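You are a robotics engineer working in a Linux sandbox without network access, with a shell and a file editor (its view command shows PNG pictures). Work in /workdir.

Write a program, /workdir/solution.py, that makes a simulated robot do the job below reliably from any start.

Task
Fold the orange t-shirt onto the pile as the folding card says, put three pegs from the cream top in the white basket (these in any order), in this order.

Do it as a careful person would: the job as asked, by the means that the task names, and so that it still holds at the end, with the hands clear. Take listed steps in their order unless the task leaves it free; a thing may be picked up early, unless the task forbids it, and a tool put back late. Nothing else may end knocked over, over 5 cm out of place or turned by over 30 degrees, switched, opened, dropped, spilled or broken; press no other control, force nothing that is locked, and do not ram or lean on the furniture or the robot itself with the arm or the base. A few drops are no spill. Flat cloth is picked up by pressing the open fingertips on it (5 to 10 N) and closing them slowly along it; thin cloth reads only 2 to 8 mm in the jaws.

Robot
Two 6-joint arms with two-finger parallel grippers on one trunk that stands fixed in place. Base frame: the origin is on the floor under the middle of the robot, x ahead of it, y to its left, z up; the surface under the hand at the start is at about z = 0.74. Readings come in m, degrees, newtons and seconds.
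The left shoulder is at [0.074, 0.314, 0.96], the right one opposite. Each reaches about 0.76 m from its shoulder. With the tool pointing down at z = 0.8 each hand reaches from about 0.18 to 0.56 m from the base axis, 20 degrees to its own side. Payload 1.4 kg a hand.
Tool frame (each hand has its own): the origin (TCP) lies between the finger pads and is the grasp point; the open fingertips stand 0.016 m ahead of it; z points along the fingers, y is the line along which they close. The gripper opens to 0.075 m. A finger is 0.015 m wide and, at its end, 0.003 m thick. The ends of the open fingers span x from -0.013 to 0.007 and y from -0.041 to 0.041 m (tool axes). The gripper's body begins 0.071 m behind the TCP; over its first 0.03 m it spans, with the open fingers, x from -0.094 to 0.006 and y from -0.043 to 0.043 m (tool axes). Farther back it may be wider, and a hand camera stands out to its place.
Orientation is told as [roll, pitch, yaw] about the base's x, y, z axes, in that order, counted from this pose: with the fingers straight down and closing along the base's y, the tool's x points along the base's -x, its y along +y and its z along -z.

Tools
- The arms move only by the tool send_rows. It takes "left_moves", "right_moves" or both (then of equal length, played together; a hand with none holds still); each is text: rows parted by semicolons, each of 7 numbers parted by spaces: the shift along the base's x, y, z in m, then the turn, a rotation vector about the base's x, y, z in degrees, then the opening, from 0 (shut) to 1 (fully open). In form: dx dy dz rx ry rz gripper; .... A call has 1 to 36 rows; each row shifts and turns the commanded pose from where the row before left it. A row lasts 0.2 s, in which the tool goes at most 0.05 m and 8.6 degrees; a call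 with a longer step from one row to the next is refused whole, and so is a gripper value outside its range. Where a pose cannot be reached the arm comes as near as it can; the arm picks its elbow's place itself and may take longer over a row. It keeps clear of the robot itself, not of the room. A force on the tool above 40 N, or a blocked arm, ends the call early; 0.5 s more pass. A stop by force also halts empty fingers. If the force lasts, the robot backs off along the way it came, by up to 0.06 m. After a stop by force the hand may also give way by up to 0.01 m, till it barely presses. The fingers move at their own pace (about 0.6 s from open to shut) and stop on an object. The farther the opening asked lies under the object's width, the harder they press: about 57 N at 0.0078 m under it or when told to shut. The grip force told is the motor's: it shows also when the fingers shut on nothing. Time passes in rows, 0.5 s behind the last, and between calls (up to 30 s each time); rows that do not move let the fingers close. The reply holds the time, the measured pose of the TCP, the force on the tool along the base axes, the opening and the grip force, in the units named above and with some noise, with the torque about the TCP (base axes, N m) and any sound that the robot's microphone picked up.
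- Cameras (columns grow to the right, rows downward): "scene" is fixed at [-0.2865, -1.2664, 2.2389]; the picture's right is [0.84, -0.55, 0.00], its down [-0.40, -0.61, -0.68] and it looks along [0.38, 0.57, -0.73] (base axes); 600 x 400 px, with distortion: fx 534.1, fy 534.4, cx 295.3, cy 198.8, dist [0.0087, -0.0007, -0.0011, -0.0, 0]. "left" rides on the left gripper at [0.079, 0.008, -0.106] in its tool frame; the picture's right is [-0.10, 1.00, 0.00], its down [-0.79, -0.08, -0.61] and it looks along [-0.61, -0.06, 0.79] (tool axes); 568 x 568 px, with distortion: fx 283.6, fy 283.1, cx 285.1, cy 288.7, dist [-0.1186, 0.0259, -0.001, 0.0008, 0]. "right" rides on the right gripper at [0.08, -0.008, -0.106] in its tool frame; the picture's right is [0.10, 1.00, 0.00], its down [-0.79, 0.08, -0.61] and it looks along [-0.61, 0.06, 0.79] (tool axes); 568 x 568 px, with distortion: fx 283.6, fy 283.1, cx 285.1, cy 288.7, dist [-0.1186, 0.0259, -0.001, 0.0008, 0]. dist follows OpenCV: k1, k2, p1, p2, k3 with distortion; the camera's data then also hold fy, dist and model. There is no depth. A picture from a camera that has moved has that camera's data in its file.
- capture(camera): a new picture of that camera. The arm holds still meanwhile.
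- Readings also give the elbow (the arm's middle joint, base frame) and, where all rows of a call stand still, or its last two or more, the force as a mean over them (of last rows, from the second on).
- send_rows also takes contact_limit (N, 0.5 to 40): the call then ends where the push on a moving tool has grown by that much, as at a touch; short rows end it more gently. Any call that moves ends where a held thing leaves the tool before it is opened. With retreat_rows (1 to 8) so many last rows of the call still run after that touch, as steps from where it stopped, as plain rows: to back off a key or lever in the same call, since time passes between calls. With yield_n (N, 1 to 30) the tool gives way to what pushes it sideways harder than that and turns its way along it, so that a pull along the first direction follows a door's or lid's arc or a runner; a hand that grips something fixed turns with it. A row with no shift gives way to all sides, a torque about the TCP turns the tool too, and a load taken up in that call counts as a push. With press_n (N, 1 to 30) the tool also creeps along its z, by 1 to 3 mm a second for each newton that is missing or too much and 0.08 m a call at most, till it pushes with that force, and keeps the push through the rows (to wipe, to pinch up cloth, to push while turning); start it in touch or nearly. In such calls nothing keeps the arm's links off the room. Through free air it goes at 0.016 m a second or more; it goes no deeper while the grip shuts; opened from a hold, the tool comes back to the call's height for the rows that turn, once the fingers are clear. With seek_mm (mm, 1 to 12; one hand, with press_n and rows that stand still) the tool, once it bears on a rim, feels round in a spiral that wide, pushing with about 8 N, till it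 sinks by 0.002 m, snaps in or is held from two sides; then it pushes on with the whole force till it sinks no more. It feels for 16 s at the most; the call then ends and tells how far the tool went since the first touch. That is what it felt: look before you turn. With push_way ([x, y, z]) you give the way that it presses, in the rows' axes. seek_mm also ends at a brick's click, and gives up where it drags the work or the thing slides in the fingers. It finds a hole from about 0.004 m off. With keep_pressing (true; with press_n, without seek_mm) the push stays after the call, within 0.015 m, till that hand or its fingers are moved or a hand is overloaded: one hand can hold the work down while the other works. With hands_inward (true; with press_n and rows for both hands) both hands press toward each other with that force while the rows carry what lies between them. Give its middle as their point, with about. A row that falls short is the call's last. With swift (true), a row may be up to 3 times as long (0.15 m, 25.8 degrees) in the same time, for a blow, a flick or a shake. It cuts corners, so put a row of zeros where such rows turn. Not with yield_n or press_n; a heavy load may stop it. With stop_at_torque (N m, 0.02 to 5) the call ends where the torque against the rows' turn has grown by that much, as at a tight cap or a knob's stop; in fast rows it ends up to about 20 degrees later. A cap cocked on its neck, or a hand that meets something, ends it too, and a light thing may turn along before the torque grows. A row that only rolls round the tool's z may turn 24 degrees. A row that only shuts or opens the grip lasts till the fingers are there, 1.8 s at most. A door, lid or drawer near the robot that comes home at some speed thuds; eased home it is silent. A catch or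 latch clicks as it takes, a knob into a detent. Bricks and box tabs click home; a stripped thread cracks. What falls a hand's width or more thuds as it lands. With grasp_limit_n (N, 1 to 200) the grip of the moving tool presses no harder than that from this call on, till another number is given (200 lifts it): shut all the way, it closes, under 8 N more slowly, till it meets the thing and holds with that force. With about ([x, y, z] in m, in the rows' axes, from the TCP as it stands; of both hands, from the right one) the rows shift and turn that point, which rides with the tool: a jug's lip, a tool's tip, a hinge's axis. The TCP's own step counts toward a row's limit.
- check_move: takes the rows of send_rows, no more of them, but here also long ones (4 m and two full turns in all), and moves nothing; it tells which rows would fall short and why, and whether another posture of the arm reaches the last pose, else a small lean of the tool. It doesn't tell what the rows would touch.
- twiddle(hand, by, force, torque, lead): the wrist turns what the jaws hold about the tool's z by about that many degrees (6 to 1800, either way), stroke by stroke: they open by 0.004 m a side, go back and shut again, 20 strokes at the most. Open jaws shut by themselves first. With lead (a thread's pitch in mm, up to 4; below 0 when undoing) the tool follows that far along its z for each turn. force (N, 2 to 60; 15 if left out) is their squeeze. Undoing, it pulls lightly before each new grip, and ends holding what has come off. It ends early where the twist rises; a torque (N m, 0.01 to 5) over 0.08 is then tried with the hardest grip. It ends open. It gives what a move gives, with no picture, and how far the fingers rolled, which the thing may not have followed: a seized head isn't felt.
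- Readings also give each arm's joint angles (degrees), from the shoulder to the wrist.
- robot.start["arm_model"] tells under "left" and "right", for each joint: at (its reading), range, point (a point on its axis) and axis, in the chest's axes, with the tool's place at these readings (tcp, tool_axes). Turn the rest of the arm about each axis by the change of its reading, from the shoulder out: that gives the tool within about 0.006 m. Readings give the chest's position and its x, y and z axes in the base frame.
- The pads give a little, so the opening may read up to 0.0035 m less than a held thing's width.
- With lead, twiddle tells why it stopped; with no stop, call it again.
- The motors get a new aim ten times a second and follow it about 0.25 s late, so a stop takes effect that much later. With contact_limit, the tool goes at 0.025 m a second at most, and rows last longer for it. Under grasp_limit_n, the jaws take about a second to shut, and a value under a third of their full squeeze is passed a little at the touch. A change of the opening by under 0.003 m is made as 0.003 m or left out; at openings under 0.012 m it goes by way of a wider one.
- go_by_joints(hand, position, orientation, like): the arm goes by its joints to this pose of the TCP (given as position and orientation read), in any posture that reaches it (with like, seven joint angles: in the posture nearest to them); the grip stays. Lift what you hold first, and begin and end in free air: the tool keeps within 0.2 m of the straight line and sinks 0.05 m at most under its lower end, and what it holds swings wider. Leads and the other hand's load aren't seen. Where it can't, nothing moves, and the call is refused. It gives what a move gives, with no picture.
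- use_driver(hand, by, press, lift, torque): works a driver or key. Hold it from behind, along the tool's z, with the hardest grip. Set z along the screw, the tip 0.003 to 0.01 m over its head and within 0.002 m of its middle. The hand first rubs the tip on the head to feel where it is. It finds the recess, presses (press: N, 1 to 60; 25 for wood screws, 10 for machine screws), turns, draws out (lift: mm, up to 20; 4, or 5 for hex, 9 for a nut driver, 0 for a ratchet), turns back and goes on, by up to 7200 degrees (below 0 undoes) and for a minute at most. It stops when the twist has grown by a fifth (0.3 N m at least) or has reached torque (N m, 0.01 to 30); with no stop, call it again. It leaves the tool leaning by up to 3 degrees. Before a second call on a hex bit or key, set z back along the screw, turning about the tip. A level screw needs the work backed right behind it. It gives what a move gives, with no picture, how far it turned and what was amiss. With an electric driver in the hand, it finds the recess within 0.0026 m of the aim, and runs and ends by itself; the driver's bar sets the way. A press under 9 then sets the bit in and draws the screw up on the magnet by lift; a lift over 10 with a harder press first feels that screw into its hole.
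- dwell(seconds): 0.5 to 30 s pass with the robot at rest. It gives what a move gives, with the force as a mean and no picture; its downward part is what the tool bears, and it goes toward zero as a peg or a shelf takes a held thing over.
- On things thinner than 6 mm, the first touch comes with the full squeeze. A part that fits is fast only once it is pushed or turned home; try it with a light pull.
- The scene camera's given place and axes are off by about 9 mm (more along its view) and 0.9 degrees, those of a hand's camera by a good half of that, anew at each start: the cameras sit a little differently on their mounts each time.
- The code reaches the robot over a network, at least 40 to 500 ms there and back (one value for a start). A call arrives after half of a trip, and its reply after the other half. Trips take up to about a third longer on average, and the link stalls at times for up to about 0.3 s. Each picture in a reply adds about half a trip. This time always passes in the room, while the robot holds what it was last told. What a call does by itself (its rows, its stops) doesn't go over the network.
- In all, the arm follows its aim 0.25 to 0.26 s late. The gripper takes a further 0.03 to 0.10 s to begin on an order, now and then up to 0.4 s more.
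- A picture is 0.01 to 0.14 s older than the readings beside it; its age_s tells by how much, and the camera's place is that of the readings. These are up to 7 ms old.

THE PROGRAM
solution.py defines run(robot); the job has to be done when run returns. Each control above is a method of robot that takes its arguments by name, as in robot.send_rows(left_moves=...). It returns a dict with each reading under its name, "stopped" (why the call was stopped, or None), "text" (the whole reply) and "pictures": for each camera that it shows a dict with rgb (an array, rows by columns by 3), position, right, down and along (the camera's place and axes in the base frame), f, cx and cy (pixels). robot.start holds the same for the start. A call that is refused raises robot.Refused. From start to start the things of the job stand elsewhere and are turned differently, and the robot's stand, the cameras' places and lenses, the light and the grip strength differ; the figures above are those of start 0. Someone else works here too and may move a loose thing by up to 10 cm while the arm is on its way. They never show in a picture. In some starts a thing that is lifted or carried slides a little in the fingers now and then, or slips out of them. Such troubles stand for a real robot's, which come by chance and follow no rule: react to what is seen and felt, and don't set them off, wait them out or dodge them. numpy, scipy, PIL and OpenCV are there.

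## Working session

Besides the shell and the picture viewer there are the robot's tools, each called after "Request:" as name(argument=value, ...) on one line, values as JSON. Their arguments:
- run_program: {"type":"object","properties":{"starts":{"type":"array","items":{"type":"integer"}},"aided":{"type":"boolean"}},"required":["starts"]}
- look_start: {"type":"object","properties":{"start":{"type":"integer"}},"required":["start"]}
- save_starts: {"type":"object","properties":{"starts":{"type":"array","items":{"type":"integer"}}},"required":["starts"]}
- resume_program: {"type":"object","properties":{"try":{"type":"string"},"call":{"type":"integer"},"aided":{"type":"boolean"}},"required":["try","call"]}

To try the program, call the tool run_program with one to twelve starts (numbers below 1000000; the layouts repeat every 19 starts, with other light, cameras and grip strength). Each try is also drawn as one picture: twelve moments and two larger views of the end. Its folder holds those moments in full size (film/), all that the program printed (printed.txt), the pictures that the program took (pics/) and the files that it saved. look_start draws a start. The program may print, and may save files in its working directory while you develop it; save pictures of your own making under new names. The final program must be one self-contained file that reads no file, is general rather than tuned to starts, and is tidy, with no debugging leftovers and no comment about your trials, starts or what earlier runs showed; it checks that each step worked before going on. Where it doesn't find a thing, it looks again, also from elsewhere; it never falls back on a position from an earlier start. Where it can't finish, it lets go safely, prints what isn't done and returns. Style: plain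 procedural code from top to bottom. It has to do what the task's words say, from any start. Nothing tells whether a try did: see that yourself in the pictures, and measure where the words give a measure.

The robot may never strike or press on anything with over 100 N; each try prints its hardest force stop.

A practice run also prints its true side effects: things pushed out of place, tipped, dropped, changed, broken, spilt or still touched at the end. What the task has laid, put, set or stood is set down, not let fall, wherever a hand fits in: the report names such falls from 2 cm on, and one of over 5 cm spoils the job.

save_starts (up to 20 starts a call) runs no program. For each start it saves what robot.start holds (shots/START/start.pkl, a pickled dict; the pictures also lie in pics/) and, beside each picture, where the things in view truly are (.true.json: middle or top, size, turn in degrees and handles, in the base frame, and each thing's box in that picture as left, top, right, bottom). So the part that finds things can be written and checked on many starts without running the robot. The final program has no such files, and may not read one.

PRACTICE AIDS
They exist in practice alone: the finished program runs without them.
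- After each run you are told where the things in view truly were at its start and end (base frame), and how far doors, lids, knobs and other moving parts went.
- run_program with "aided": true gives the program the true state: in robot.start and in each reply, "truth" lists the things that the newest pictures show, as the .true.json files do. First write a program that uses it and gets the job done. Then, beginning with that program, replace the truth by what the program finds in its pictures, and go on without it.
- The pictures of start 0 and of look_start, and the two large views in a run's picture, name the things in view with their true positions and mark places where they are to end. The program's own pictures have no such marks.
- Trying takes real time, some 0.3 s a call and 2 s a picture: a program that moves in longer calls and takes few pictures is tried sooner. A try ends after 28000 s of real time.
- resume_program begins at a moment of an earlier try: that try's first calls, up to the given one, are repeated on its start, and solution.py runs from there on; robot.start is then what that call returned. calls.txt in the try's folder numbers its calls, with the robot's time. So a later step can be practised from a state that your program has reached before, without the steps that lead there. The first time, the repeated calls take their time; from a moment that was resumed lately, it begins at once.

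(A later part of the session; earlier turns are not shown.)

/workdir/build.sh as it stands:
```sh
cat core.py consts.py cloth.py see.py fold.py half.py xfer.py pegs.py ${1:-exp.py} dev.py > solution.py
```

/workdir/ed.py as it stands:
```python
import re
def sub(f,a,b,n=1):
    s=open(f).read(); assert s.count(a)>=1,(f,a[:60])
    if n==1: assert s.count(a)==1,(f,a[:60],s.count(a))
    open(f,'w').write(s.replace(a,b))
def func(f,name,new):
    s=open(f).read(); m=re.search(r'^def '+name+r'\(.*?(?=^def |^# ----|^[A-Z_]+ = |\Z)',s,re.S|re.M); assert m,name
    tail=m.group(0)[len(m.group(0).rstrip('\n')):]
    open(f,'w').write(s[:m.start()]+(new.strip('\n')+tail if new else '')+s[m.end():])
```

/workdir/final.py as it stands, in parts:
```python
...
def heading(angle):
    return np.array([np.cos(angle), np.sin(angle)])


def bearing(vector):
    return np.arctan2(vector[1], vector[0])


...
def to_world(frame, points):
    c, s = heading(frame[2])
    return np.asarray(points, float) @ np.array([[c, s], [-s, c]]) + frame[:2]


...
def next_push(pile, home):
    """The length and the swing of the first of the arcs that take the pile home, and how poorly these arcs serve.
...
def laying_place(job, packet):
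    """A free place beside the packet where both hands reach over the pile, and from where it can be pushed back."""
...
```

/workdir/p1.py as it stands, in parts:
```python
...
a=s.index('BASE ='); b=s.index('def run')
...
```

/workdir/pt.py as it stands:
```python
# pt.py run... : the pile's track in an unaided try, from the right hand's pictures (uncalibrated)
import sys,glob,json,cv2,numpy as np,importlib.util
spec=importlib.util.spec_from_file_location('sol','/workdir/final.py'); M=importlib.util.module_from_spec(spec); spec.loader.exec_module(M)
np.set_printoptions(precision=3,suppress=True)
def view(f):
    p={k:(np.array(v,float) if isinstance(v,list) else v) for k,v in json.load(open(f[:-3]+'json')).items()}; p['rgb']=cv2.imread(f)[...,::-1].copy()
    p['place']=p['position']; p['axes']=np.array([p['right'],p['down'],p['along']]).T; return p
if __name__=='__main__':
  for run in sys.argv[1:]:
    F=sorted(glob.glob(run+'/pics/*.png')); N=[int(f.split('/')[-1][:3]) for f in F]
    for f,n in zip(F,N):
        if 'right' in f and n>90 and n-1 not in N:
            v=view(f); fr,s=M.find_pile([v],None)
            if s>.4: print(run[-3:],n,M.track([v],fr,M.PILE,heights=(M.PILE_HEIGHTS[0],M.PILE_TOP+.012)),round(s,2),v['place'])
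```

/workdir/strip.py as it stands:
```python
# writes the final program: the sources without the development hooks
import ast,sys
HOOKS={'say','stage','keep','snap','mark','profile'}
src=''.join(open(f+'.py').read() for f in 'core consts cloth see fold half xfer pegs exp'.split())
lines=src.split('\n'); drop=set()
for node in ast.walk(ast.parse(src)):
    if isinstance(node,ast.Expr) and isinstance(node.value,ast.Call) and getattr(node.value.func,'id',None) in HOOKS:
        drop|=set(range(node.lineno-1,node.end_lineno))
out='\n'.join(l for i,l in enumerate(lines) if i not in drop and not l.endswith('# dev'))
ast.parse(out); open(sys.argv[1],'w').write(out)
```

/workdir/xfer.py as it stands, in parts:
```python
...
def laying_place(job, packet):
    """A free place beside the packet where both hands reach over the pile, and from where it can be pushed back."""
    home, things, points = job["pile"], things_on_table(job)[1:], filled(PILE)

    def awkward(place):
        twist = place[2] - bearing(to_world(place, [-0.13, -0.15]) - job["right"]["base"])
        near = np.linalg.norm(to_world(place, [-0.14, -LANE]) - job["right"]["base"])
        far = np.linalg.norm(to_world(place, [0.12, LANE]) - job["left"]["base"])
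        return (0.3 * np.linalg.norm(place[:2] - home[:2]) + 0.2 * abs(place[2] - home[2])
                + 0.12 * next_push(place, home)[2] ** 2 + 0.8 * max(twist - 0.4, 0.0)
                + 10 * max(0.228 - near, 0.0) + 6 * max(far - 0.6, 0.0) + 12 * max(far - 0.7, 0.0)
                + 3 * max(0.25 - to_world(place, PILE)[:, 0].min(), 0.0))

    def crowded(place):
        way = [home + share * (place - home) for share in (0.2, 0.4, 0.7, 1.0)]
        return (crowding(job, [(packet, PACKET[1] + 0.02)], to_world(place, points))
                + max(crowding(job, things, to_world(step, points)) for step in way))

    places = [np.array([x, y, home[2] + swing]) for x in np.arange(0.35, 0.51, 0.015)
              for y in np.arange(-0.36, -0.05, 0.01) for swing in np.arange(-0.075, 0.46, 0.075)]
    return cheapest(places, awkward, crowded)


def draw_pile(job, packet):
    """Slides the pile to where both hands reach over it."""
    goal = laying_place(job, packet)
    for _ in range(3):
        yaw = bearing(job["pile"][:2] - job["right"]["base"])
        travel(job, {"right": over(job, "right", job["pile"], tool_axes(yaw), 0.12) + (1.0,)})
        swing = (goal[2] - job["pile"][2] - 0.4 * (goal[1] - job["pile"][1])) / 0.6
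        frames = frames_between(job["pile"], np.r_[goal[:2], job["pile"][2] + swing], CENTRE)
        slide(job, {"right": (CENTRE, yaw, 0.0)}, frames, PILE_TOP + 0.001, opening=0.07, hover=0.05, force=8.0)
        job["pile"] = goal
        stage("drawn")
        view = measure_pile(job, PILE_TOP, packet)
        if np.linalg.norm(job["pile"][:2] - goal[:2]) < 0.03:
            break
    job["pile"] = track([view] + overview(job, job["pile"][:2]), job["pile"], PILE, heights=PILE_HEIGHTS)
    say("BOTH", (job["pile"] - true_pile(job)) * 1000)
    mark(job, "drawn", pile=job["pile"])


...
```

```bash
cd /workdir; cat ph.py; python3 ph.py runs/032_start120 runs/029_start78 runs/032_start116 runs/032_start130 2>&1 | head -60; grep -E "^push|^PILE|^HOME" runs/032_start120/say.txt
```

```text
import pickle,sys,numpy as np,re
from core import *
import core
np.set_printoptions(precision=1,suppress=True,linewidth=220)
for run in sys.argv[1:]:
    try: n1,state,_=pickle.load(open(run+'/mark_home.pkl','rb'))
    except Exception: continue
    L=pickle.load(open(run+'/log.pkl','rb')); txt=open(run+'/say.txt').read()
    print(run)
    lines=txt.split('\n')
    for i,l in enumerate(lines):
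        if l.startswith('push ['):
            ks=[]
            for m in lines[i+1:i+14]:
                g=re.match(r'\s+#(\d+) send',m)
                if g: ks.append(int(g[1]))
                if m.startswith('PILE'): break
            out=[]
            for k in ks[:6]:
                r=L[k][2]; tcp,ax=true_forward(state['right'],read_joints(r,'right'))[:2]; tip=tcp+TIP*ax[:,2]
                low=max(0.011 * ax[2, 0], -0.007 * ax[2, 0])
                out.append(f"{np.linalg.norm(tip[:2]-state['right']['base']):.2f}:{1000*(tip[2]-TABLE):.0f}({r['right_force'][2]:.0f}){'!' if r['stopped'] else ''}")
            print('  ',l[5:22],'lean',round(float(np.arccos(-ax[2,2])),2),'low',round(low*1000,1),*out)
runs/032_start120
   [ 0.1328 -0.2432] lean 0.3 low 2.8 0.50:103(0) 0.50:20(1) 0.49:17(0) 0.49:13(0) 0.49:13(0) 0.49:98(-1)
   [ 0.134  -0.2494] lean 0.31 low 3.0 0.49:105(-0) 0.49:18(1) 0.49:13(-0) 0.49:19(2) 0.50:13(1) 0.50:96(-1)
runs/029_start78
   [ 0.1229 -0.1534] lean 0.3 low 3.2 0.38:106(2) 0.37:14(1) 0.38:12(-2) 0.40:19(1) 0.42:24(3) 0.41:105(-1)
   [ 0.1229 -0.1097] lean 0.31 low 3.3 0.40:100(-1) 0.39:15(1) 0.41:20(0) 0.43:25(8) 0.46:24(7) 0.45:107(-1)
   [ 0.1183 -0.2493] lean 0.69 low 4.4 0.46:103(1) 0.46:23(7) 0.48:23(18) 0.53:26(13) 0.57:29(11) 0.54:102(-1)
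runs/032_start116
   [ 0.119  -0.1373] lean 0.3 low 3.2 0.37:100(1) 0.37:15(2) 0.38:12(-0) 0.40:14(3) 0.42:13(4) 0.41:99(-1)
   [ 0.1182 -0.2153] lean 0.29 low 3.2 0.41:98(-1) 0.41:15(1) 0.42:14(2) 0.46:10(2) 0.49:8(2) 0.48:96(-2)
   [ 0.1201 -0.2187] lean 0.68 low 4.4 0.47:101(1) 0.47:17(2) 0.48:14(2) 0.52:20(3) 0.55:24(5) 0.54:96(-1)
runs/032_start130
   [ 0.1104 -0.0785] lean 0.29 low 2.9 0.51:100(0) 0.50:15(1) 0.50:17(0) 0.49:15(1) 0.49:15(3) 0.48:94(-2)
   [ 0.1207 -0.2198] lean 0.35 low 2.5 0.52:101(-0) 0.51:13(0) 0.51:17(1) 0.51:11(-1) 0.52:11(1) 0.52:93(-1)
   [ 0.1385 -0.1506] lean 0.3 low 2.9 0.51:100(0) 0.50:13(0) 0.50:18(1) 0.50:14(1) 0.50:15(4) 0.49:93(-2)
PILE [ 0.4621 -0.4489 -0.3849] [-1.1151 -6.7083  2.8094] 69 error [  5.9605   9.8552 -30.1331] 0.7592488 stack (array([-4.,  5.]), -3.0)
PILE [ 0.4825 -0.1933  0.1702] [ -2.4632 -13.254  105.0951] 86 error [  2.8696   3.6094 -16.0901] 0.71918 stack (array([2., 9.]), -3.0)
PILE [ 0.484  -0.1939  0.1805] [  1.6506   2.0474 -25.548 ] 181 error [ 2.3196  3.0176 -5.8552] 0.77239656 stack (array([1., 9.]), -3.0)
push [ 0.1328 -0.2432] [[0.16, 0.06], [inf, 0.06]] [-0.2358 -0.1826]
pushed r [-2.9  1.5  2.2] rot [ 0.4 -0.3  0.4] 0.4 17
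pushed r [-0.5  5.8 -1.9] rot [ 0.9 -1.   0.5] 0.5 13
pushed r [ 2.6  7.  -1.8] rot [ 1.8 -0.8 -0.1] 0.5 13
PILE [ 0.5015 -0.3236 -0.0213] [ 6.2692  2.5602 15.8469] 180 error [  3.5385   5.3213 -15.6322] 0.74891365 stack (array([-1.,  1.]), -3.0)
push [ 0.134  -0.2494] [[0.1, 0.06], [inf, 0.06]] [-0.1498 -0.1005]
pushed r [-0.8  0.9 -1.6] rot [0.4 0.2 0.2] -0.4 13
pushed r [3.4 3.1 4.3] rot [ 1.4 -1.   0.5] 1.6 19
pushed r [ 3.3  2.2 -1.8] rot [ 1.2 -1.   0.6] 0.8 13
PILE [ 0.4863 -0.4581 -0.2842] [  0.98    -1.3726 -39.0643] 183 error [  5.1654   3.7789 -16.7385] 0.75949925 stack (array([-2., -1.]), -3.0)
HOME [ 24.1875  -9.218  126.209 ] true [24.9826 -3.1416 87.2665] ([-8.0, -5.0], -42, -30, 'top', 30)
```

```bash
cd /workdir; grep -n -B2 -A25 "def mock_patch" dev.py | head -80; grep -n "laying" dev.py; sh build.sh; time (for i in $(seq 0 18); do echo $i; done | G='laying place' xargs -P 8 -I{} sh -c 'python3 mock.py {} 2>&1 | tr "\n" " " | cut -c1-330; echo'); cp final.py solution.py; nproc
```

```text
73-        pickle.dump(SHOTS, open("shots.pkl", "wb"))
74-        pickle.dump([(a, b, {k: v for k, v in c.items() if k != "pictures"}) for a, b, c in LOG], open("log.pkl", "wb"))
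75:def mock_patch(m):
76-    global track, fold_line, find_shape, blue_things
77-    fold_line = lambda *a, **k: np.poly1d([0.092])
78-    track = lambda views, frame, *a, **k: frame
79-    _find = find_shape
80-    find_shape = lambda views, votes, outline, *a: (JOB.get('job', {}).get('pile', m.pile), 1.0) if outline is PILE else (m.basket, 1.0) if outline is BASKET else _find(views, votes, outline, *a)
81-    blue_things = lambda view: [(p.copy(), PEG) for p in m.pegs] + m.trays
82-    global unfolded_parts, print_patches, find_near, within_reach, true_on_pile
83-    global check_square
84-    unfolded_parts = check_square = lambda *a: {}
85-    true_on_pile = lambda: 0
86-    print_patches = lambda *a: 6
87-    find_near = lambda job, views, frame, *a: frame
88-    _within = within_reach
89-    def within_reach(job, hand, tip, axes, *a):
90-        out = _within(job, hand, tip, axes, *a); caller = sys._getframe(1).f_code.co_name; gap = np.linalg.norm(out[0] - tip)
91-        if gap > 0.005 and caller in ("place", "pose", "fold_over", "carry_end", "end_grasp", "pat", "push_pile", "let_go"):
92-            if os.environ.get("V"): print(STAGE[0], caller, hand, tip, out[0] - tip, np.degrees(inverse(job[hand], tip, axes)[0]).round())
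93-            m.short[STAGE[0], caller, hand] = max(round(gap * 1000), m.short.get((STAGE[0], caller, hand), 0))
94-        return out
95-    m.short = {}
96-    global edges_facing, begin
97-    edges_facing = lambda *a: np.array([[0, LANE], [0, -LANE]] * 3)
98-    _begin = begin
99-    def begin(robot):
100-        JOB["job"] = _begin(robot); return JOB["job"]
start 6 t 344.2 cpu 102 {'turned.arms': -26, 'end.arms': -26} SHORT {} 

start 3 t 338.0 cpu 102 {'turned.arms': -26, 'end.arms': -26} SHORT {('near', 'fold_over', 'right'): 12} 

start 0 t 346.3 cpu 106 {'turned.arms': -26, 'end.arms': -26, 'pegs.table': 2} SHORT {} 

start 1 t 365.6 cpu 120 {'turned.arms': -26, 'end.arms': -26, 'pegs.table': 2} SHORT {('near', 'fold_over', 'left'): 6} 

start 7 t 343.2 cpu 125 {'turned.arms': -26, 'round0.white ba': -3, 'end.arms': -26} SHORT {} 

start 4 t 337.0 cpu 125 {'turned.arms': -26, 'end.arms': -26, 'pegs.white ba': 4} SHORT {} 

start 2 t 362.3 cpu 162 {'turned.arms': -26, 'end.arms': -26, 'pegs.table': -13} SHORT {('near', 'fold_over', 'left'): 6, ('turned', 'carry_end', 'left'): 12} 

start 5 t 364.9 cpu 198 {'turned.arms': -49, 'end.arms': -26, 'pegs.table': -12} SHORT {('near', 'fold_over', 'right'): 6, ('turned', 'carry_end', 'left'): 6} 

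start 8 t 326.7 cpu 111 {'turned.arms': -26, 'end.arms': -26, 'pegs.folding ': -3} SHORT {('near', 'fold_over', 'right'): 12} 

start 11 t 330.7 cpu 105 {'turned.arms': -26, 'end.arms': -26, 'pegs.white ba': -11} SHORT {} 

start 10 t 357.8 cpu 121 {'turned.arms': -26, 'end.arms': -27, 'pegs.table': -3} SHORT {('near', 'fold_over', 'left'): 6} 

start 13 t 351.6 cpu 115 {'turned.arms': -26, 'end.arms': -26} SHORT {} 

start 14 t 349.7 cpu 106 {'far.white ba': 3, 'turned.arms': -26, 'end.arms': -26} SHORT {} 

start 9 t 373.0 cpu 169 {'turned.arms': -53, 'end.arms': -26, 'pegs.table': 2} SHORT {('turned', 'carry_end', 'left'): 8} 

start 12 t 353.4 cpu 152 {'turned.arms': -26, 'end.arms': -26, 'pegs.table': -8} SHORT {} 

start 15 t 339.8 cpu 89 {'turned.arms': -53, 'end.arms': -26} SHORT {('turned', 'carry_end', 'left'): 8} 

start 17 t 342.5 cpu 63 {'turned.arms': -26, 'end.arms': -26} SHORT {} 

start 16 t 356.0 cpu 75 {'turned.arms': -26, 'end.arms': -26} SHORT {} 

start 18 t 360.4 cpu 70 {'turned.arms': -26, 'end.arms': -26, 'pegs.table': 2} SHORT {} 

2
real	5m8.133s
user	9m51.373s
sys	0m6.223s
```

```bash
cd /workdir; ls /tmp/mock_start17; sed -n 1,74p dev.py | cut -c1-220; grep -h -E "^cheapest|^push" /tmp/mock_start17/say.txt
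```

```text
log.pkl
mark_done.pkl
mark_drawn.pkl
mark_end.pkl
mark_far.pkl
mark_half.pkl
mark_home.pkl
mark_near.pkl
mark_round0.pkl
mark_round1.pkl
mark_slid.pkl
mark_survey.pkl
mark_turned.pkl
say.txt
shots.pkl


# ================================================================ development only
import os, pickle, time, sys, traceback
np.set_printoptions(precision=4, suppress=True, linewidth=200)
LOG, T0, JOB = [], time.time(), {}
def say(*a):
    with open("say.txt", "a") as f: print(*a, file=f)
class Spy:
    def __init__(self, robot):
        self.robot, self.start, self.n, self.refused = robot, robot.start, 0, robot.Refused
        self.Refused = robot.Refused
        LOG.append(("start", {}, robot.start))
    def __getattr__(self, name):
        def call(**kw):
            r = getattr(self.robot, name)(**kw); self.n += 1
            LOG.append((name, kw, r))
            if "t" in r:
                extra = [l for l in r["text"].split("\n") if any(w in l for w in ("reach", "sound", "heard", "itself", "left the", "slid"))]
                say(f"  #{self.n} {name} {[k for k in kw if 'moves' not in k]} t={r['t']} wall={time.time()-T0:.0f} stop={r['stopped']}", *[f"| {h[0]} {r[h+'_position']} F{r[h+'_force']} w{r[h+'_width']} {r[h+'_gripper_f
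            return r
        return call
def start_number():
    return int(os.getcwd().split("start")[-1].split("_")[0])
def truth(name):
    for _, _, r in LOG[::-1]:
        for t in r.get("truth", []):
            if t["name"] == name and "centre" in t: return t
def truth_frame(T):
    c = np.array(T['own_corners'])[:, :2]; o = (c[0] + c[1]) / 2; u = (c[2] + c[3]) / 2 - o
    v = (c[0] - c[1]) + (c[3] - c[2]); u2 = np.array([v[1], -v[0]]); u = u2 * np.sign(u2 @ u)
    return np.r_[o, bearing(u)]
SHOTS, STAGE = [], ["survey"]
def stage(tag): STAGE[0] = tag
def snap(job, tag, *names):
    for n in names: keep(look(job, n), tag=tag)
def keep(*views, tag=None):
    for v in views: SHOTS.append((tag or STAGE[0], {k: x for k, x in v.items() if k not in ("smooth", "edges", "tint")}))
def miss(job, hands):
    out = []
    for h in hands:
        tip, axes = true_pose(job, h)
        out += [h[0], np.round((tip - job[h]["goal"][0]) * 1000, 1), "rot", np.round(np.degrees(axes.T @ turn_vector(axes @ job[h]["goal"][1].T)), 1)]
    return out
def as_mine(job, t, turn_by=0):
    return np.r_[to_world(job["first"], to_frame(job["true0"], np.array((t.get("centre") or t["top"])[:2]))), wrap(np.radians(t["yaw"] + turn_by) + wrap(job["first"][2] - job["true0"][2]))]
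def all_truth(): return [t for _, _, r in LOG for t in r.get("truth", [])]
def true_pile(job):
    T = [t for t in all_truth() if t["name"] == "folded orange t-shirt" and "centre" in t and t["centre"][2] > 0.76]
    return as_mine(job, T[-1], 90) if T and "true0" in job else np.zeros(3)
def true_on_pile():
    A = [t for t in all_truth() if "centre" in t]; P = [t for t in A if t["name"] == "folded orange t-shirt" and t["centre"][2] > .76]; S = [t for t in A if t["name"] == "orange t-shirt"][-1]
    if not P: return None
    f = np.r_[P[-1]["centre"][:2], np.radians(P[-1]["yaw"] + 90)]; C = 1000 * to_frame(f, np.array(S["corners"])); C = C[np.argsort(np.arctan2(C[:, 1], C[:, 0]))]
    return (1000 * to_frame(f, np.array(S["centre"]))).round().tolist(), round(1000 * bearing(C[1] - C[0] + C[2] - C[3])), round(1000 * (bearing(C[3] - C[0]) - np.pi / 2)), "top", round(1000 * (S["top_z"] - .782))
def true_stack():
    A = [t for t in all_truth() if t["name"] == "folded orange t-shirt" and "centre" in t]; P = [t for t in A if t["centre"][2] > .76]; Q = [t for t in A if t["centre"][2] < .76]
    return (np.round(1000 * to_frame(np.r_[P[-1]["centre"][:2], np.radians(P[-1]["yaw"] + 90)], np.array(Q[-1]["centre"]))), Q[-1]["yaw"] - P[-1]["yaw"]) if P and Q else None
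def true_peg(job, found):
    T = [as_mine(job, t) for t in LOG[-1][2].get("truth", []) if t["name"] == "peg"]
    return min([(found - t)[:2] * 1000 for t in T], key=np.linalg.norm) if T else None
def mark(job, tag, **extra):
    state = {k: v for k, v in job.items() if k not in ("robot", "reply", "opening views")}
    pickle.dump((job["robot"].n, state, extra), open(f"mark_{tag}.pkl", "wb"))
    say("MARK", tag, "call", job["robot"].n)
_run = run
def run(robot):
    try:
        _run(Spy(robot))
    except Exception:
        say(traceback.format_exc()); print(traceback.format_exc()[-300:])
    finally:
        pickle.dump(SHOTS, open("shots.pkl", "wb"))
        pickle.dump([(a, b, {k: v for k, v in c.items() if k != "pictures"}) for a, b, c in LOG], open("log.pkl", "wb"))
cheapest 0.7799999999999994 [0.36   0.02   3.1572] 0.7799999999999994
cheapest 0.8449378936433241 [ 0.485  -0.21    0.1307] 0.8449378936433241
push [ 0.1108 -0.0078] [[0.04, 0.0], [inf, 0.0]] [-0.2915 -0.0576]
pushed r [ 0.9 -1.6  5.8] rot [ 0.8 -0.3 -0.4] 0.14693934250007967 20
pushed r [ 0.8 -2.6  1. ] rot [ 0.9  0.  -0.3] 1.6724641817044117 16
pushed r [ 0.5 -2.9 -1.9] rot [ 0.9  0.1 -0.3] 2.661401824723036 13
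push [ 0.1086 -0.1099] [[0.0, 0.0], [0.0, 0.0]] [-0.055   0.0755]
pushed r [ 6.  -0.   7.2] rot [ 0.9  0.2 -0.3] 0 22
pushed r [ 5.8 -0.5  2.3] rot [ 0.9  0.2 -0.3] 1.1202090807558467 17
pushed r [  4.6  -0.9 -11.1] rot [ 0.1  0.4 -0.6] 5.652561155729204 3
push [ 0.1041 -0.1883] [[0.0, 0.04], [0.0, 0.04]] [0.0728 0.1038]
pushed r [ 5.5 -1.6  7.9] rot [-0.6 -0.3 -0.1] 0 22
pushed r [-0.3 -1.7 -6. ] rot [ 0.8 -0.5 -1.2] 3.765174419096321 8
pushed r [ 5.  -2.1  4.5] rot [-0.6 -0.4 -0.1] 0.3265746704934133 19
```

```bash
cd /workdir; cat > lp.py <<'E'
import sys,glob,pickle,numpy as np,importlib.util,time
spec=importlib.util.spec_from_file_location('sol',sys.argv[1]); M=importlib.util.module_from_spec(spec); spec.loader.exec_module(M)
np.set_printoptions(precision=2,suppress=True,linewidth=200)
def sim(pile,home):
    for _ in range(7):
        L,s,_=M.next_push(pile,home)
        if L<.02: break
        pile=np.r_[pile[:2]+L*M.heading(pile[2]-np.pi/2+s/2),pile[2]+s]
    return pile-home
for n in range(19):
    d=f'/tmp/mock_start{n}'; f=sorted(glob.glob(d+'/mark_round*.pkl'))[-1]; _,job,ex=pickle.load(open(f,'rb')); packet=ex['shirt']; home=job['pile']
    t=time.time(); g=M.laying_place(job,packet); t=time.time()-t
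    tw=g[2]-M.bearing(M.to_world(g,[-.13,-.15])-job['right']['base']); near=np.linalg.norm(M.to_world(g,[-.14,-M.LANE])-job['right']['base']); far=np.linalg.norm(M.to_world(g,[.12,M.LANE])-job['left']['base'])
    E=np.array([sim(g+e,home) for e in ([0,0,0],[.01,0,.08],[-.005,0,-.08],[.015,0,.15])])
    print(n,'home',home,'packet',packet[:2],'goal',g,'sw %.2f tw %.2f near %.3f far %.3f res %.1f'%(g[2]-home[2],tw,near,far,M.next_push(g,home)[2]),'miss',(np.linalg.norm(E[:,:2],axis=1)*1000).round(),E[:,2],'%.1fs'%t)
E
python3 lp.py final.py
```

```text
0 home [ 0.4  -0.5  -0.03] packet [0.36 0.06] goal [ 0.41 -0.17  0.19] sw 0.22 tw 0.35 near 0.228 far 0.599 res 1.1 miss [ 3. 18.  2. 36.] [-0.03 -0.11 -0.01 -0.2 ] 1.5s
1 home [ 0.44 -0.59 -0.28] packet [0.36 0.08] goal [ 0.41 -0.17  0.17] sw 0.45 tw 0.33 near 0.227 far 0.602 res 1.2 miss [1. 1. 0. 0.] [0.07 0.05 0.11 0.04] 0.9s
2 home [ 0.45 -0.68  0.  ] packet [ 0.41 -0.03] goal [ 0.41 -0.27  0.15] sw 0.15 tw 0.66 near 0.226 far 0.674 res 0.4 miss [0. 1. 1. 2.] [ 0.02 -0.    0.03 -0.02] 3.0s
3 home [ 0.38 -0.39  0.17] packet [0.36 0.08] goal [ 0.38 -0.16  0.1 ] sw -0.07 tw 0.21 near 0.198 far 0.582 res 1.3 miss [ 7. 22.  4. 35.] [-0.08 -0.14 -0.06 -0.2 ] 1.0s
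4 home [ 0.4  -0.38  0.  ] packet [0.36 0.08] goal [ 0.41 -0.16  0.07] sw 0.07 tw 0.16 near 0.226 far 0.608 res 0.8 miss [ 4. 18.  1. 31.] [-0.03 -0.09 -0.01 -0.15] 1.2s
5 home [ 0.45 -0.62  0.  ] packet [ 0.36 -0.01] goal [ 0.41 -0.24  0.22] sw 0.22 tw 0.65 near 0.229 far 0.642 res 0.5 miss [0. 2. 1. 4.] [ 0.01 -0.01  0.03 -0.04] 2.6s
6 home [ 0.47 -0.46 -0.35] packet [0.37 0.08] goal [ 0.49 -0.16  0.1 ] sw 0.45 tw 0.17 near 0.299 far 0.664 res 1.1 miss [ 1.  1.  1. 22.] [0.05 0.02 0.09 0.01] 1.4s
7 home [ 0.56 -0.58  0.17] packet [ 0.4  -0.06] goal [ 0.44 -0.29  0.25] sw 0.07 tw 0.77 near 0.272 far 0.696 res 1.2 miss [4. 2. 6. 1.] [0.06 0.04 0.13 0.03] 6.0s
8 home [ 0.38 -0.35  0.24] packet [0.36 0.08] goal [ 0.36 -0.16  0.17] sw -0.08 tw 0.32 near 0.186 far 0.562 res 1.0 miss [ 6. 20.  3. 32.] [-0.06 -0.11 -0.04 -0.15] 1.1s
9 home [ 0.43 -0.65 -0.09] packet [0.36 0.05] goal [ 0.41 -0.18  0.21] sw 0.30 tw 0.42 near 0.228 far 0.603 res 0.6 miss [0. 1. 0. 2.] [ 0.01 -0.    0.02 -0.02] 1.8s
10 home [ 0.47 -0.61  0.45] packet [0.51 0.08] goal [ 0.4  -0.2   0.38] sw -0.08 tw 0.69 near 0.227 far 0.583 res 1.9 miss [ 4.  1.  4. 12.] [-0.12 -0.28 -0.08 -0.37] 1.1s
11 home [ 0.47 -0.31 -0.19] packet [0.36 0.11] goal [ 0.47 -0.12  0.18] sw 0.37 tw 0.15 near 0.299 far 0.618 res 1.0 miss [ 0. 22.  3. 39.] [0.04 0.09 0.08 0.15] 1.2s
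12 home [ 0.49 -0.55 -0.03] packet [0.36 0.08] goal [ 0.44 -0.15  0.27] sw 0.30 tw 0.36 near 0.266 far 0.600 res 0.7 miss [0. 1. 1. 3.] [ 0.03  0.01  0.04 -0.01] 1.1s
13 home [ 0.47 -0.55 -0.05] packet [0.36 0.02] goal [ 0.44 -0.2   0.17] sw 0.22 tw 0.42 near 0.253 far 0.644 res 0.5 miss [1. 1. 2. 3.] [ 0.03  0.01  0.04 -0.01] 2.6s
14 home [ 0.56 -0.6   0.24] packet [0.39 0.  ] goal [ 0.44 -0.23  0.24] sw 0.00 tw 0.60 near 0.259 far 0.654 res 0.4 miss [1. 0. 2. 1.] [ 0.02  0.    0.03 -0.01] 3.4s
15 home [ 0.45 -0.63  0.17] packet [ 0.39 -0.02] goal [ 0.41 -0.25  0.17] sw 0.00 tw 0.63 near 0.225 far 0.656 res 0.5 miss [1. 3. 0. 5.] [-0.02 -0.04 -0.01 -0.07] 1.4s
16 home [ 0.48 -0.51 -0.38] packet [0.37 0.08] goal [ 0.5  -0.17  0.07] sw 0.45 tw 0.15 near 0.310 far 0.686 res 1.2 miss [1. 0. 1. 1.] [0.08 0.04 0.13 0.03] 1.1s
17 home [ 0.5  -0.53 -0.24] packet [0.36 0.02] goal [ 0.49 -0.21  0.13] sw 0.37 tw 0.37 near 0.294 far 0.690 res 1.1 miss [2. 0. 2. 1.] [0.06 0.04 0.11 0.02] 2.0s
18 home [ 0.45 -0.58  0.02] packet [0.36 0.08] goal [ 0.41 -0.15  0.17] sw 0.15 tw 0.25 near 0.232 far 0.590 res 0.3 miss [0. 1. 1. 2.] [ 0.01 -0.01  0.02 -0.02] 1.1s
```

```bash
cd /workdir; cat > tw2.py <<'E'
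import sys,re,glob,pickle,numpy as np
from pt import M
np.set_printoptions(precision=2,suppress=True,linewidth=200)
R=[]
for run in sorted(glob.glob('runs/029*')+glob.glob('runs/03[012]*')):
    try: _,job,ex=pickle.load(open(run+'/mark_drawn.pkl','rb'))
    except Exception: continue
    t=open(run+'/say.txt').read(); g=ex['pile']
    tw=g[2]-M.bearing(M.to_world(g,[-.13,-.15])-job['right']['base']); near=np.linalg.norm(M.to_world(g,[-.14,-M.LANE])-job['right']['base']); far=np.linalg.norm(M.to_world(g,[.12,M.LANE])-job['left']['base'])
    m=re.search(r'^SQUARE (.*?) pile',t,re.M) or re.search(r'^DONE (.*)',t,re.M)
    R.append((tw,run[5:].ljust(13),int(run.split('start')[1])%19,'tw %.2f near %.3f far %.3f'%(tw,near,far),g,m and m[1]))
for r in sorted(R,key=lambda r:r[0]): print(*r[1:])
print(M.next_push(np.array([.532,-.245,.365]),np.array([.513,-.556,-.202])))
E
python3 tw2.py
```

```text
029_start118  4 tw -0.01 near 0.205 far 0.615 [ 0.39 -0.17 -0.06] 6 94 true ([27.0, 20.0], -231, -161, 'top', 45)
032_start117  3 tw 0.12 near 0.193 far 0.591 [ 0.38 -0.16  0.03] 6 0 true ([-6.0, 9.0], 15, 51, 'top', 27)
032_start114  0 tw 0.13 near 0.218 far 0.638 [ 0.41 -0.19 -0.02] 6 0 true ([-1.0, 11.0], 7, -11, 'top', 29)
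030_start85   9 tw 0.19 near 0.222 far 0.637 [ 0.42 -0.19  0.02] 6 0 true ([-7.0, 1.0], -62, -101, 'top', 32)
031_start110  15 tw 0.25 near 0.226 far 0.714 [ 0.43 -0.26 -0.13] 6 0 true ([-5.0, 4.0], -3, 9, 'top', 26)
032_start130  16 tw 0.30 near 0.312 far 0.692 [ 0.5  -0.19  0.13] 6 0 true ([-14.0, 8.0], -36, -37, 'top', 32)
031_start170  18 tw 0.31 near 0.225 far 0.631 [ 0.42 -0.19  0.09] 6 0 true ([-2.0, -5.0], 67, 93, 'top', 29)
029_start89   13 tw 0.36 near 0.238 far 0.656 [ 0.43 -0.21  0.08] 6 0 true ([2.0, 2.0], -2, -46, 'top', 28)
031_start137  4 tw 0.36 near 0.206 far 0.600 [ 0.39 -0.18  0.15] 6 0 true ([-7.0, 8.0], -91, -95, 'top', 33)
029_start90   14 tw 0.39 near 0.264 far 0.707 [ 0.46 -0.25  0.04] 6 0 true ([-7.0, -0.0], 72, 50, 'top', 39)
032_start120  6 tw 0.42 near 0.298 far 0.670 [ 0.48 -0.2   0.21] 6 0 true ([-8.0, -4.0], -44, -26, 'top', 30)
030_start88   12 tw 0.42 near 0.253 far 0.608 [ 0.43 -0.17  0.25] 6 0 true ([-3.0, -5.0], 58, 30, 'top', 29)
029_start91   15 tw 0.47 near 0.217 far 0.688 [ 0.42 -0.26  0.01] 6 0 true ([-11.0, -8.0], 51, 81, 'top', 28)
030_start77   1 tw 0.49 near 0.249 far 0.621 [ 0.43 -0.19  0.24] 6 0 true ([3.0, -8.0], 54, 91, 'top', 35)
031_start119  5 tw 0.50 near 0.222 far 0.691 [ 0.42 -0.26  0.03] 6 0 true ([-9.0, 3.0], -38, -135, 'top', 33)
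029_start151  18 tw 0.52 near 0.236 far 0.615 [ 0.42 -0.2   0.25] 6 0 true ([-7.0, -1.0], 60, 40, 'top', 28)
031_start109  14 tw 0.52 near 0.275 far 0.702 [ 0.46 -0.25  0.13] 6 0 true ([-0.0, 9.0], 93, 73, 'top', 36)
031_start105  10 tw 0.70 near 0.201 far 0.637 [ 0.38 -0.25  0.19] 6 0 true ([-3.0, 2.0], -60, -42, 'top', 28)
032_start138  5 tw 0.74 near 0.244 far 0.691 [ 0.42 -0.29  0.18] 6 0 true ([-10.0, 2.0], 3, 13, 'top', 30)
030_start100  5 tw 0.88 near 0.300 far 0.661 [ 0.45 -0.27  0.44] 6 0 true ([-5.0, -10.0], -54, 38, 'top', 32)
029_start78   2 tw 0.93 near 0.287 far 0.697 [ 0.43 -0.32  0.34] 6 0 true ([0.0, 1.0], 19, -67, 'top', 28)
032_start116  2 tw 0.94 near 0.290 far 0.711 [ 0.43 -0.33  0.32] 6 0 true ([2.0, 4.0], 27, 54, 'top', 31)
030_start83   7 tw 1.07 near 0.341 far 0.705 [ 0.46 -0.33  0.5 ] 6 0 true ([5.0, -7.0], 34, 3, 'top', 26)
(np.float64(0.10250290484750188), np.float64(-0.1973339020262076), np.float64(4.548697263770809))
```

```bash
cd /workdir; python3 - <<'E'
from ed import *
sub('xfer.py','''    """Slides the pile to where both hands reach over it."""
    goal = laying_place(job, packet)
''','''    """Slides the pile to where both hands reach over it, and from where it can be steered back."""
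    home, goal = job["pile"], laying_place(job, packet)
''')
sub('xfer.py','swing = (goal[2] - job["pile"][2] - 0.4 * (goal[1] - job["pile"][1])) / 0.6','swing = (goal[2] - job["pile"][2] - 0.23 * (goal[1] - job["pile"][1])) / 0.87')
sub('xfer.py','''        if np.linalg.norm(job["pile"][:2] - goal[:2]) < 0.03:
            break
''','''        worse = next_push(job["pile"], home)[2] - next_push(goal, home)[2]
        if np.linalg.norm(job["pile"][:2] - goal[:2]) < 0.03 and worse < 1.3:
            break
''')
sub('xfer.py','np.arange(-0.075, 0.46, 0.075)','np.arange(-0.15, 0.46, 0.075)')
E
python3 strip.py /tmp/f2.py; python3 lp.py /tmp/f2.py | cut -c1-170; cat runs/033_start203/printed.txt; sed -n '186,330p' runs/033_start203/calls.txt | cut -c1-150
```

```text
0 home [ 0.4  -0.5  -0.03] packet [0.36 0.06] goal [ 0.41 -0.17  0.19] sw 0.23 tw 0.35 near 0.228 far 0.599 res 1.1 miss [ 3. 18.  2. 36.] [-0.03 -0.11 -0.01 -0.2 ] 1.9s
1 home [ 0.44 -0.59 -0.28] packet [0.36 0.08] goal [ 0.41 -0.17  0.17] sw 0.45 tw 0.33 near 0.227 far 0.602 res 1.2 miss [1. 1. 0. 0.] [0.07 0.05 0.11 0.04] 1.3s
2 home [ 0.45 -0.68  0.  ] packet [ 0.41 -0.03] goal [ 0.41 -0.27  0.15] sw 0.15 tw 0.66 near 0.226 far 0.674 res 0.4 miss [0. 1. 1. 2.] [ 0.02 -0.    0.03 -0.02] 3.2s
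3 home [ 0.38 -0.39  0.17] packet [0.36 0.08] goal [ 0.38 -0.17  0.02] sw -0.15 tw 0.14 near 0.193 far 0.598 res 1.0 miss [ 5. 12.  2. 26.] [-0.07 -0.11 -0.04 -0.16] 1.2s
4 home [ 0.4  -0.38  0.  ] packet [0.36 0.08] goal [ 0.41 -0.16  0.07] sw 0.07 tw 0.16 near 0.226 far 0.608 res 0.8 miss [ 4. 18.  1. 31.] [-0.03 -0.09 -0.01 -0.15] 1.2s
5 home [ 0.45 -0.62  0.  ] packet [ 0.36 -0.01] goal [ 0.41 -0.24  0.23] sw 0.23 tw 0.65 near 0.229 far 0.642 res 0.5 miss [0. 2. 1. 4.] [ 0.01 -0.01  0.03 -0.04] 2.5s
6 home [ 0.47 -0.46 -0.35] packet [0.37 0.08] goal [ 0.49 -0.16  0.1 ] sw 0.45 tw 0.17 near 0.299 far 0.664 res 1.1 miss [ 1.  1.  1. 22.] [0.05 0.02 0.09 0.01] 1.3s
7 home [ 0.56 -0.58  0.17] packet [ 0.4  -0.06] goal [ 0.44 -0.29  0.25] sw 0.07 tw 0.77 near 0.272 far 0.696 res 1.2 miss [4. 2. 6. 1.] [0.06 0.04 0.13 0.03] 5.3s
8 home [ 0.38 -0.35  0.24] packet [0.36 0.08] goal [ 0.38 -0.16  0.09] sw -0.15 tw 0.20 near 0.198 far 0.583 res 1.4 miss [ 7. 23.  5. 35.] [-0.11 -0.14 -0.06 -0.18] 1.1s
9 home [ 0.43 -0.65 -0.09] packet [0.36 0.05] goal [ 0.41 -0.18  0.21] sw 0.30 tw 0.42 near 0.228 far 0.603 res 0.6 miss [0. 1. 0. 2.] [ 0.01 -0.    0.02 -0.02] 1.8s
10 home [ 0.47 -0.61  0.45] packet [0.51 0.08] goal [ 0.4  -0.19  0.3 ] sw -0.15 tw 0.58 near 0.220 far 0.586 res 1.4 miss [2. 0. 2. 1.] [-0.09 -0.18 -0.06 -0.3 ] 1.2s
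11 home [ 0.47 -0.31 -0.19] packet [0.36 0.11] goal [ 0.47 -0.12  0.18] sw 0.38 tw 0.15 near 0.299 far 0.618 res 1.0 miss [ 0. 22.  3. 39.] [0.04 0.09 0.08 0.15] 1.2s
12 home [ 0.49 -0.55 -0.03] packet [0.36 0.08] goal [ 0.44 -0.15  0.27] sw 0.30 tw 0.36 near 0.266 far 0.600 res 0.7 miss [0. 1. 1. 3.] [ 0.03  0.01  0.04 -0.01] 1.3s
13 home [ 0.47 -0.55 -0.05] packet [0.36 0.02] goal [ 0.44 -0.2   0.17] sw 0.23 tw 0.42 near 0.253 far 0.644 res 0.5 miss [1. 1. 2. 3.] [ 0.03  0.01  0.04 -0.01] 2.7s
14 home [ 0.56 -0.6   0.24] packet [0.39 0.  ] goal [ 0.44 -0.23  0.24] sw 0.00 tw 0.60 near 0.259 far 0.654 res 0.4 miss [1. 0. 2. 1.] [ 0.02  0.    0.03 -0.01] 3.4s
15 home [ 0.45 -0.63  0.17] packet [ 0.39 -0.02] goal [ 0.41 -0.25  0.17] sw 0.00 tw 0.63 near 0.225 far 0.656 res 0.5 miss [1. 3. 0. 5.] [-0.02 -0.04 -0.01 -0.07] 2.0s
16 home [ 0.48 -0.51 -0.38] packet [0.37 0.08] goal [ 0.5  -0.17  0.07] sw 0.45 tw 0.15 near 0.310 far 0.686 res 1.2 miss [1. 0. 1. 1.] [0.08 0.04 0.13 0.03] 1.2s
17 home [ 0.5  -0.53 -0.24] packet [0.36 0.02] goal [ 0.49 -0.21  0.13] sw 0.38 tw 0.37 near 0.294 far 0.690 res 1.1 miss [2. 0. 2. 1.] [0.06 0.04 0.11 0.02] 2.1s
18 home [ 0.45 -0.58  0.02] packet [0.36 0.08] goal [ 0.41 -0.15  0.17] sw 0.15 tw 0.25 near 0.232 far 0.590 res 0.3 miss [0. 1. 1. 2.] [ 0.01 -0.01  0.02 -0.02] 1.2s
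Trying again: the fingers missed a peg
Trying again: the fingers missed a peg
186 326.0 s capture
187 326.1 s capture
188 327.9 s send_rows
189 328.0 s capture
190 330.9 s send_rows
191 334.2 s send_rows
192 334.3 s capture
193 335.7 s send_rows
194 336.7 s send_rows
195 336.8 s capture
196 337.6 s send_rows
197 338.4 s send_rows
198 341.0 s send_rows
199 343.0 s send_rows
200 344.4 s send_rows
201 348.4 s send_rows
202 348.4 s capture
203 349.9 s send_rows
204 350.0 s capture
205 351.5 s send_rows
206 352.3 s send_rows
207 355.0 s send_rows
208 356.6 s send_rows
209 358.2 s send_rows
210 360.8 s send_rows
211 363.9 s send_rows
212 363.9 s capture
213 365.4 s send_rows
214 366.4 s send_rows
215 366.5 s capture
216 367.3 s send_rows
217 368.1 s send_rows
218 371.0 s send_rows
219 373.0 s send_rows
220 374.5 s send_rows
221 379.4 s send_rows
222 380.8 s send_rows
223 381.5 s send_rows
224 384.5 s send_rows
225 385.9 s send_rows
226 387.5 s send_rows
227 391.7 s send_rows
228 395.2 s send_rows
229 395.2 s capture
230 396.6 s send_rows
231 397.6 s send_rows
232 397.6 s capture
233 398.5 s send_rows
234 399.3 s send_rows
235 402.1 s send_rows
236 404.1 s send_rows
237 405.5 s send_rows
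238 408.7 s send_rows
239 408.8 s capture
240 411.4 s send_rows
241 411.4 s capture
242 413.1 s send_rows
243 413.8 s send_rows
244 416.9 s send_rows
245 418.4 s send_rows
246 420.0 s send_rows
247 423.6 s send_rows
248 423.9 s capture
249 429.8 s send_rows
250 430.8 s send_rows
251 430.8 s capture
252 431.8 s send_rows
253 432.6 s send_rows
254 434.1 s send_rows
255 435.8 s send_rows
256 437.3 s send_rows
257 438.3 s send_rows
258 439.8 s send_rows
259 441.4 s send_rows
260 442.8 s send_rows
261 444.0 s send_rows
262 444.8 s send_rows
263 450.0 s send_rows
264 450.1 s capture
265 450.2 s capture
266 452.8 s send_rows
267 452.8 s capture
268 453.0 s capture
269 455.2 s send_rows
270 455.3 s capture
271 458.2 s send_rows
272 462.4 s send_rows
273 462.5 s capture
274 464.5 s send_rows
275 465.5 s send_rows
276 465.6 s capture
277 466.4 s send_rows
278 467.2 s send_rows
279 469.8 s send_rows
280 471.0 s send_rows
281 472.4 s send_rows
282 473.8 s send_rows
283 476.0 s send_rows
284 476.1 s capture
285 480.6 s send_rows
286 480.6 s capture
287 482.2 s send_rows
288 483.0 s send_rows
289 485.9 s send_rows
290 487.3 s send_rows
291 488.8 s send_rows
292 491.9 s send_rows
293 491.9 s capture
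294 492.1 s capture
295 494.5 s send_rows
296 494.6 s capture
297 494.7 s capture
298 497.0 s send_rows
299 497.1 s capture
300 500.0 s send_rows
```

```bash
cd /workdir; sed -n '300,400p' runs/033_start203/calls.txt | grep capture | tr '\n' ' '; ls runs/033_start203/pics | tail -42 | tr '\n' ' '; python3 - <<'E'
import cv2,glob,numpy as np
F=[f for f in sorted(glob.glob('/workdir/runs/033_start203/pics/*.png')) if int(f.split('/')[-1][:3])>=247]
T=[]
for f in F:
    im=cv2.resize(cv2.imread(f),(300,300)); cv2.putText(im,f.split('/')[-1][:-4],(5,18),0,.6,(0,0,255),2); T.append(im)
while len(T)%6: T.append(0*T[0])
cv2.imwrite('/workdir/v/a.png',np.vstack([np.hstack(T[i:i+6]) for i in range(0,len(T),6)]))
E
```

```text
253_right.json 253_right.png 269_left.json 269_left.png 272_left.json 272_left.png 280_left.json 280_left.png 282_left.json 282_left.png 289_left.json 289_left.png 293_left.json 293_left.png 306_left.json 306_left.png 307_right.json 307_right.png 309_left.json 309_left.png 310_right.json 310_right.png 313_left.json 313_left.png 316_left.json 316_left.png 319_left.json 319_left.png 327_left.json 327_left.png 330_left.json 330_left.png 337_left.json 337_left.png 338_right.json 338_right.png 340_left.json 340_left.png 341_right.json 341_right.png 343_left.json 343_left.png 
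```

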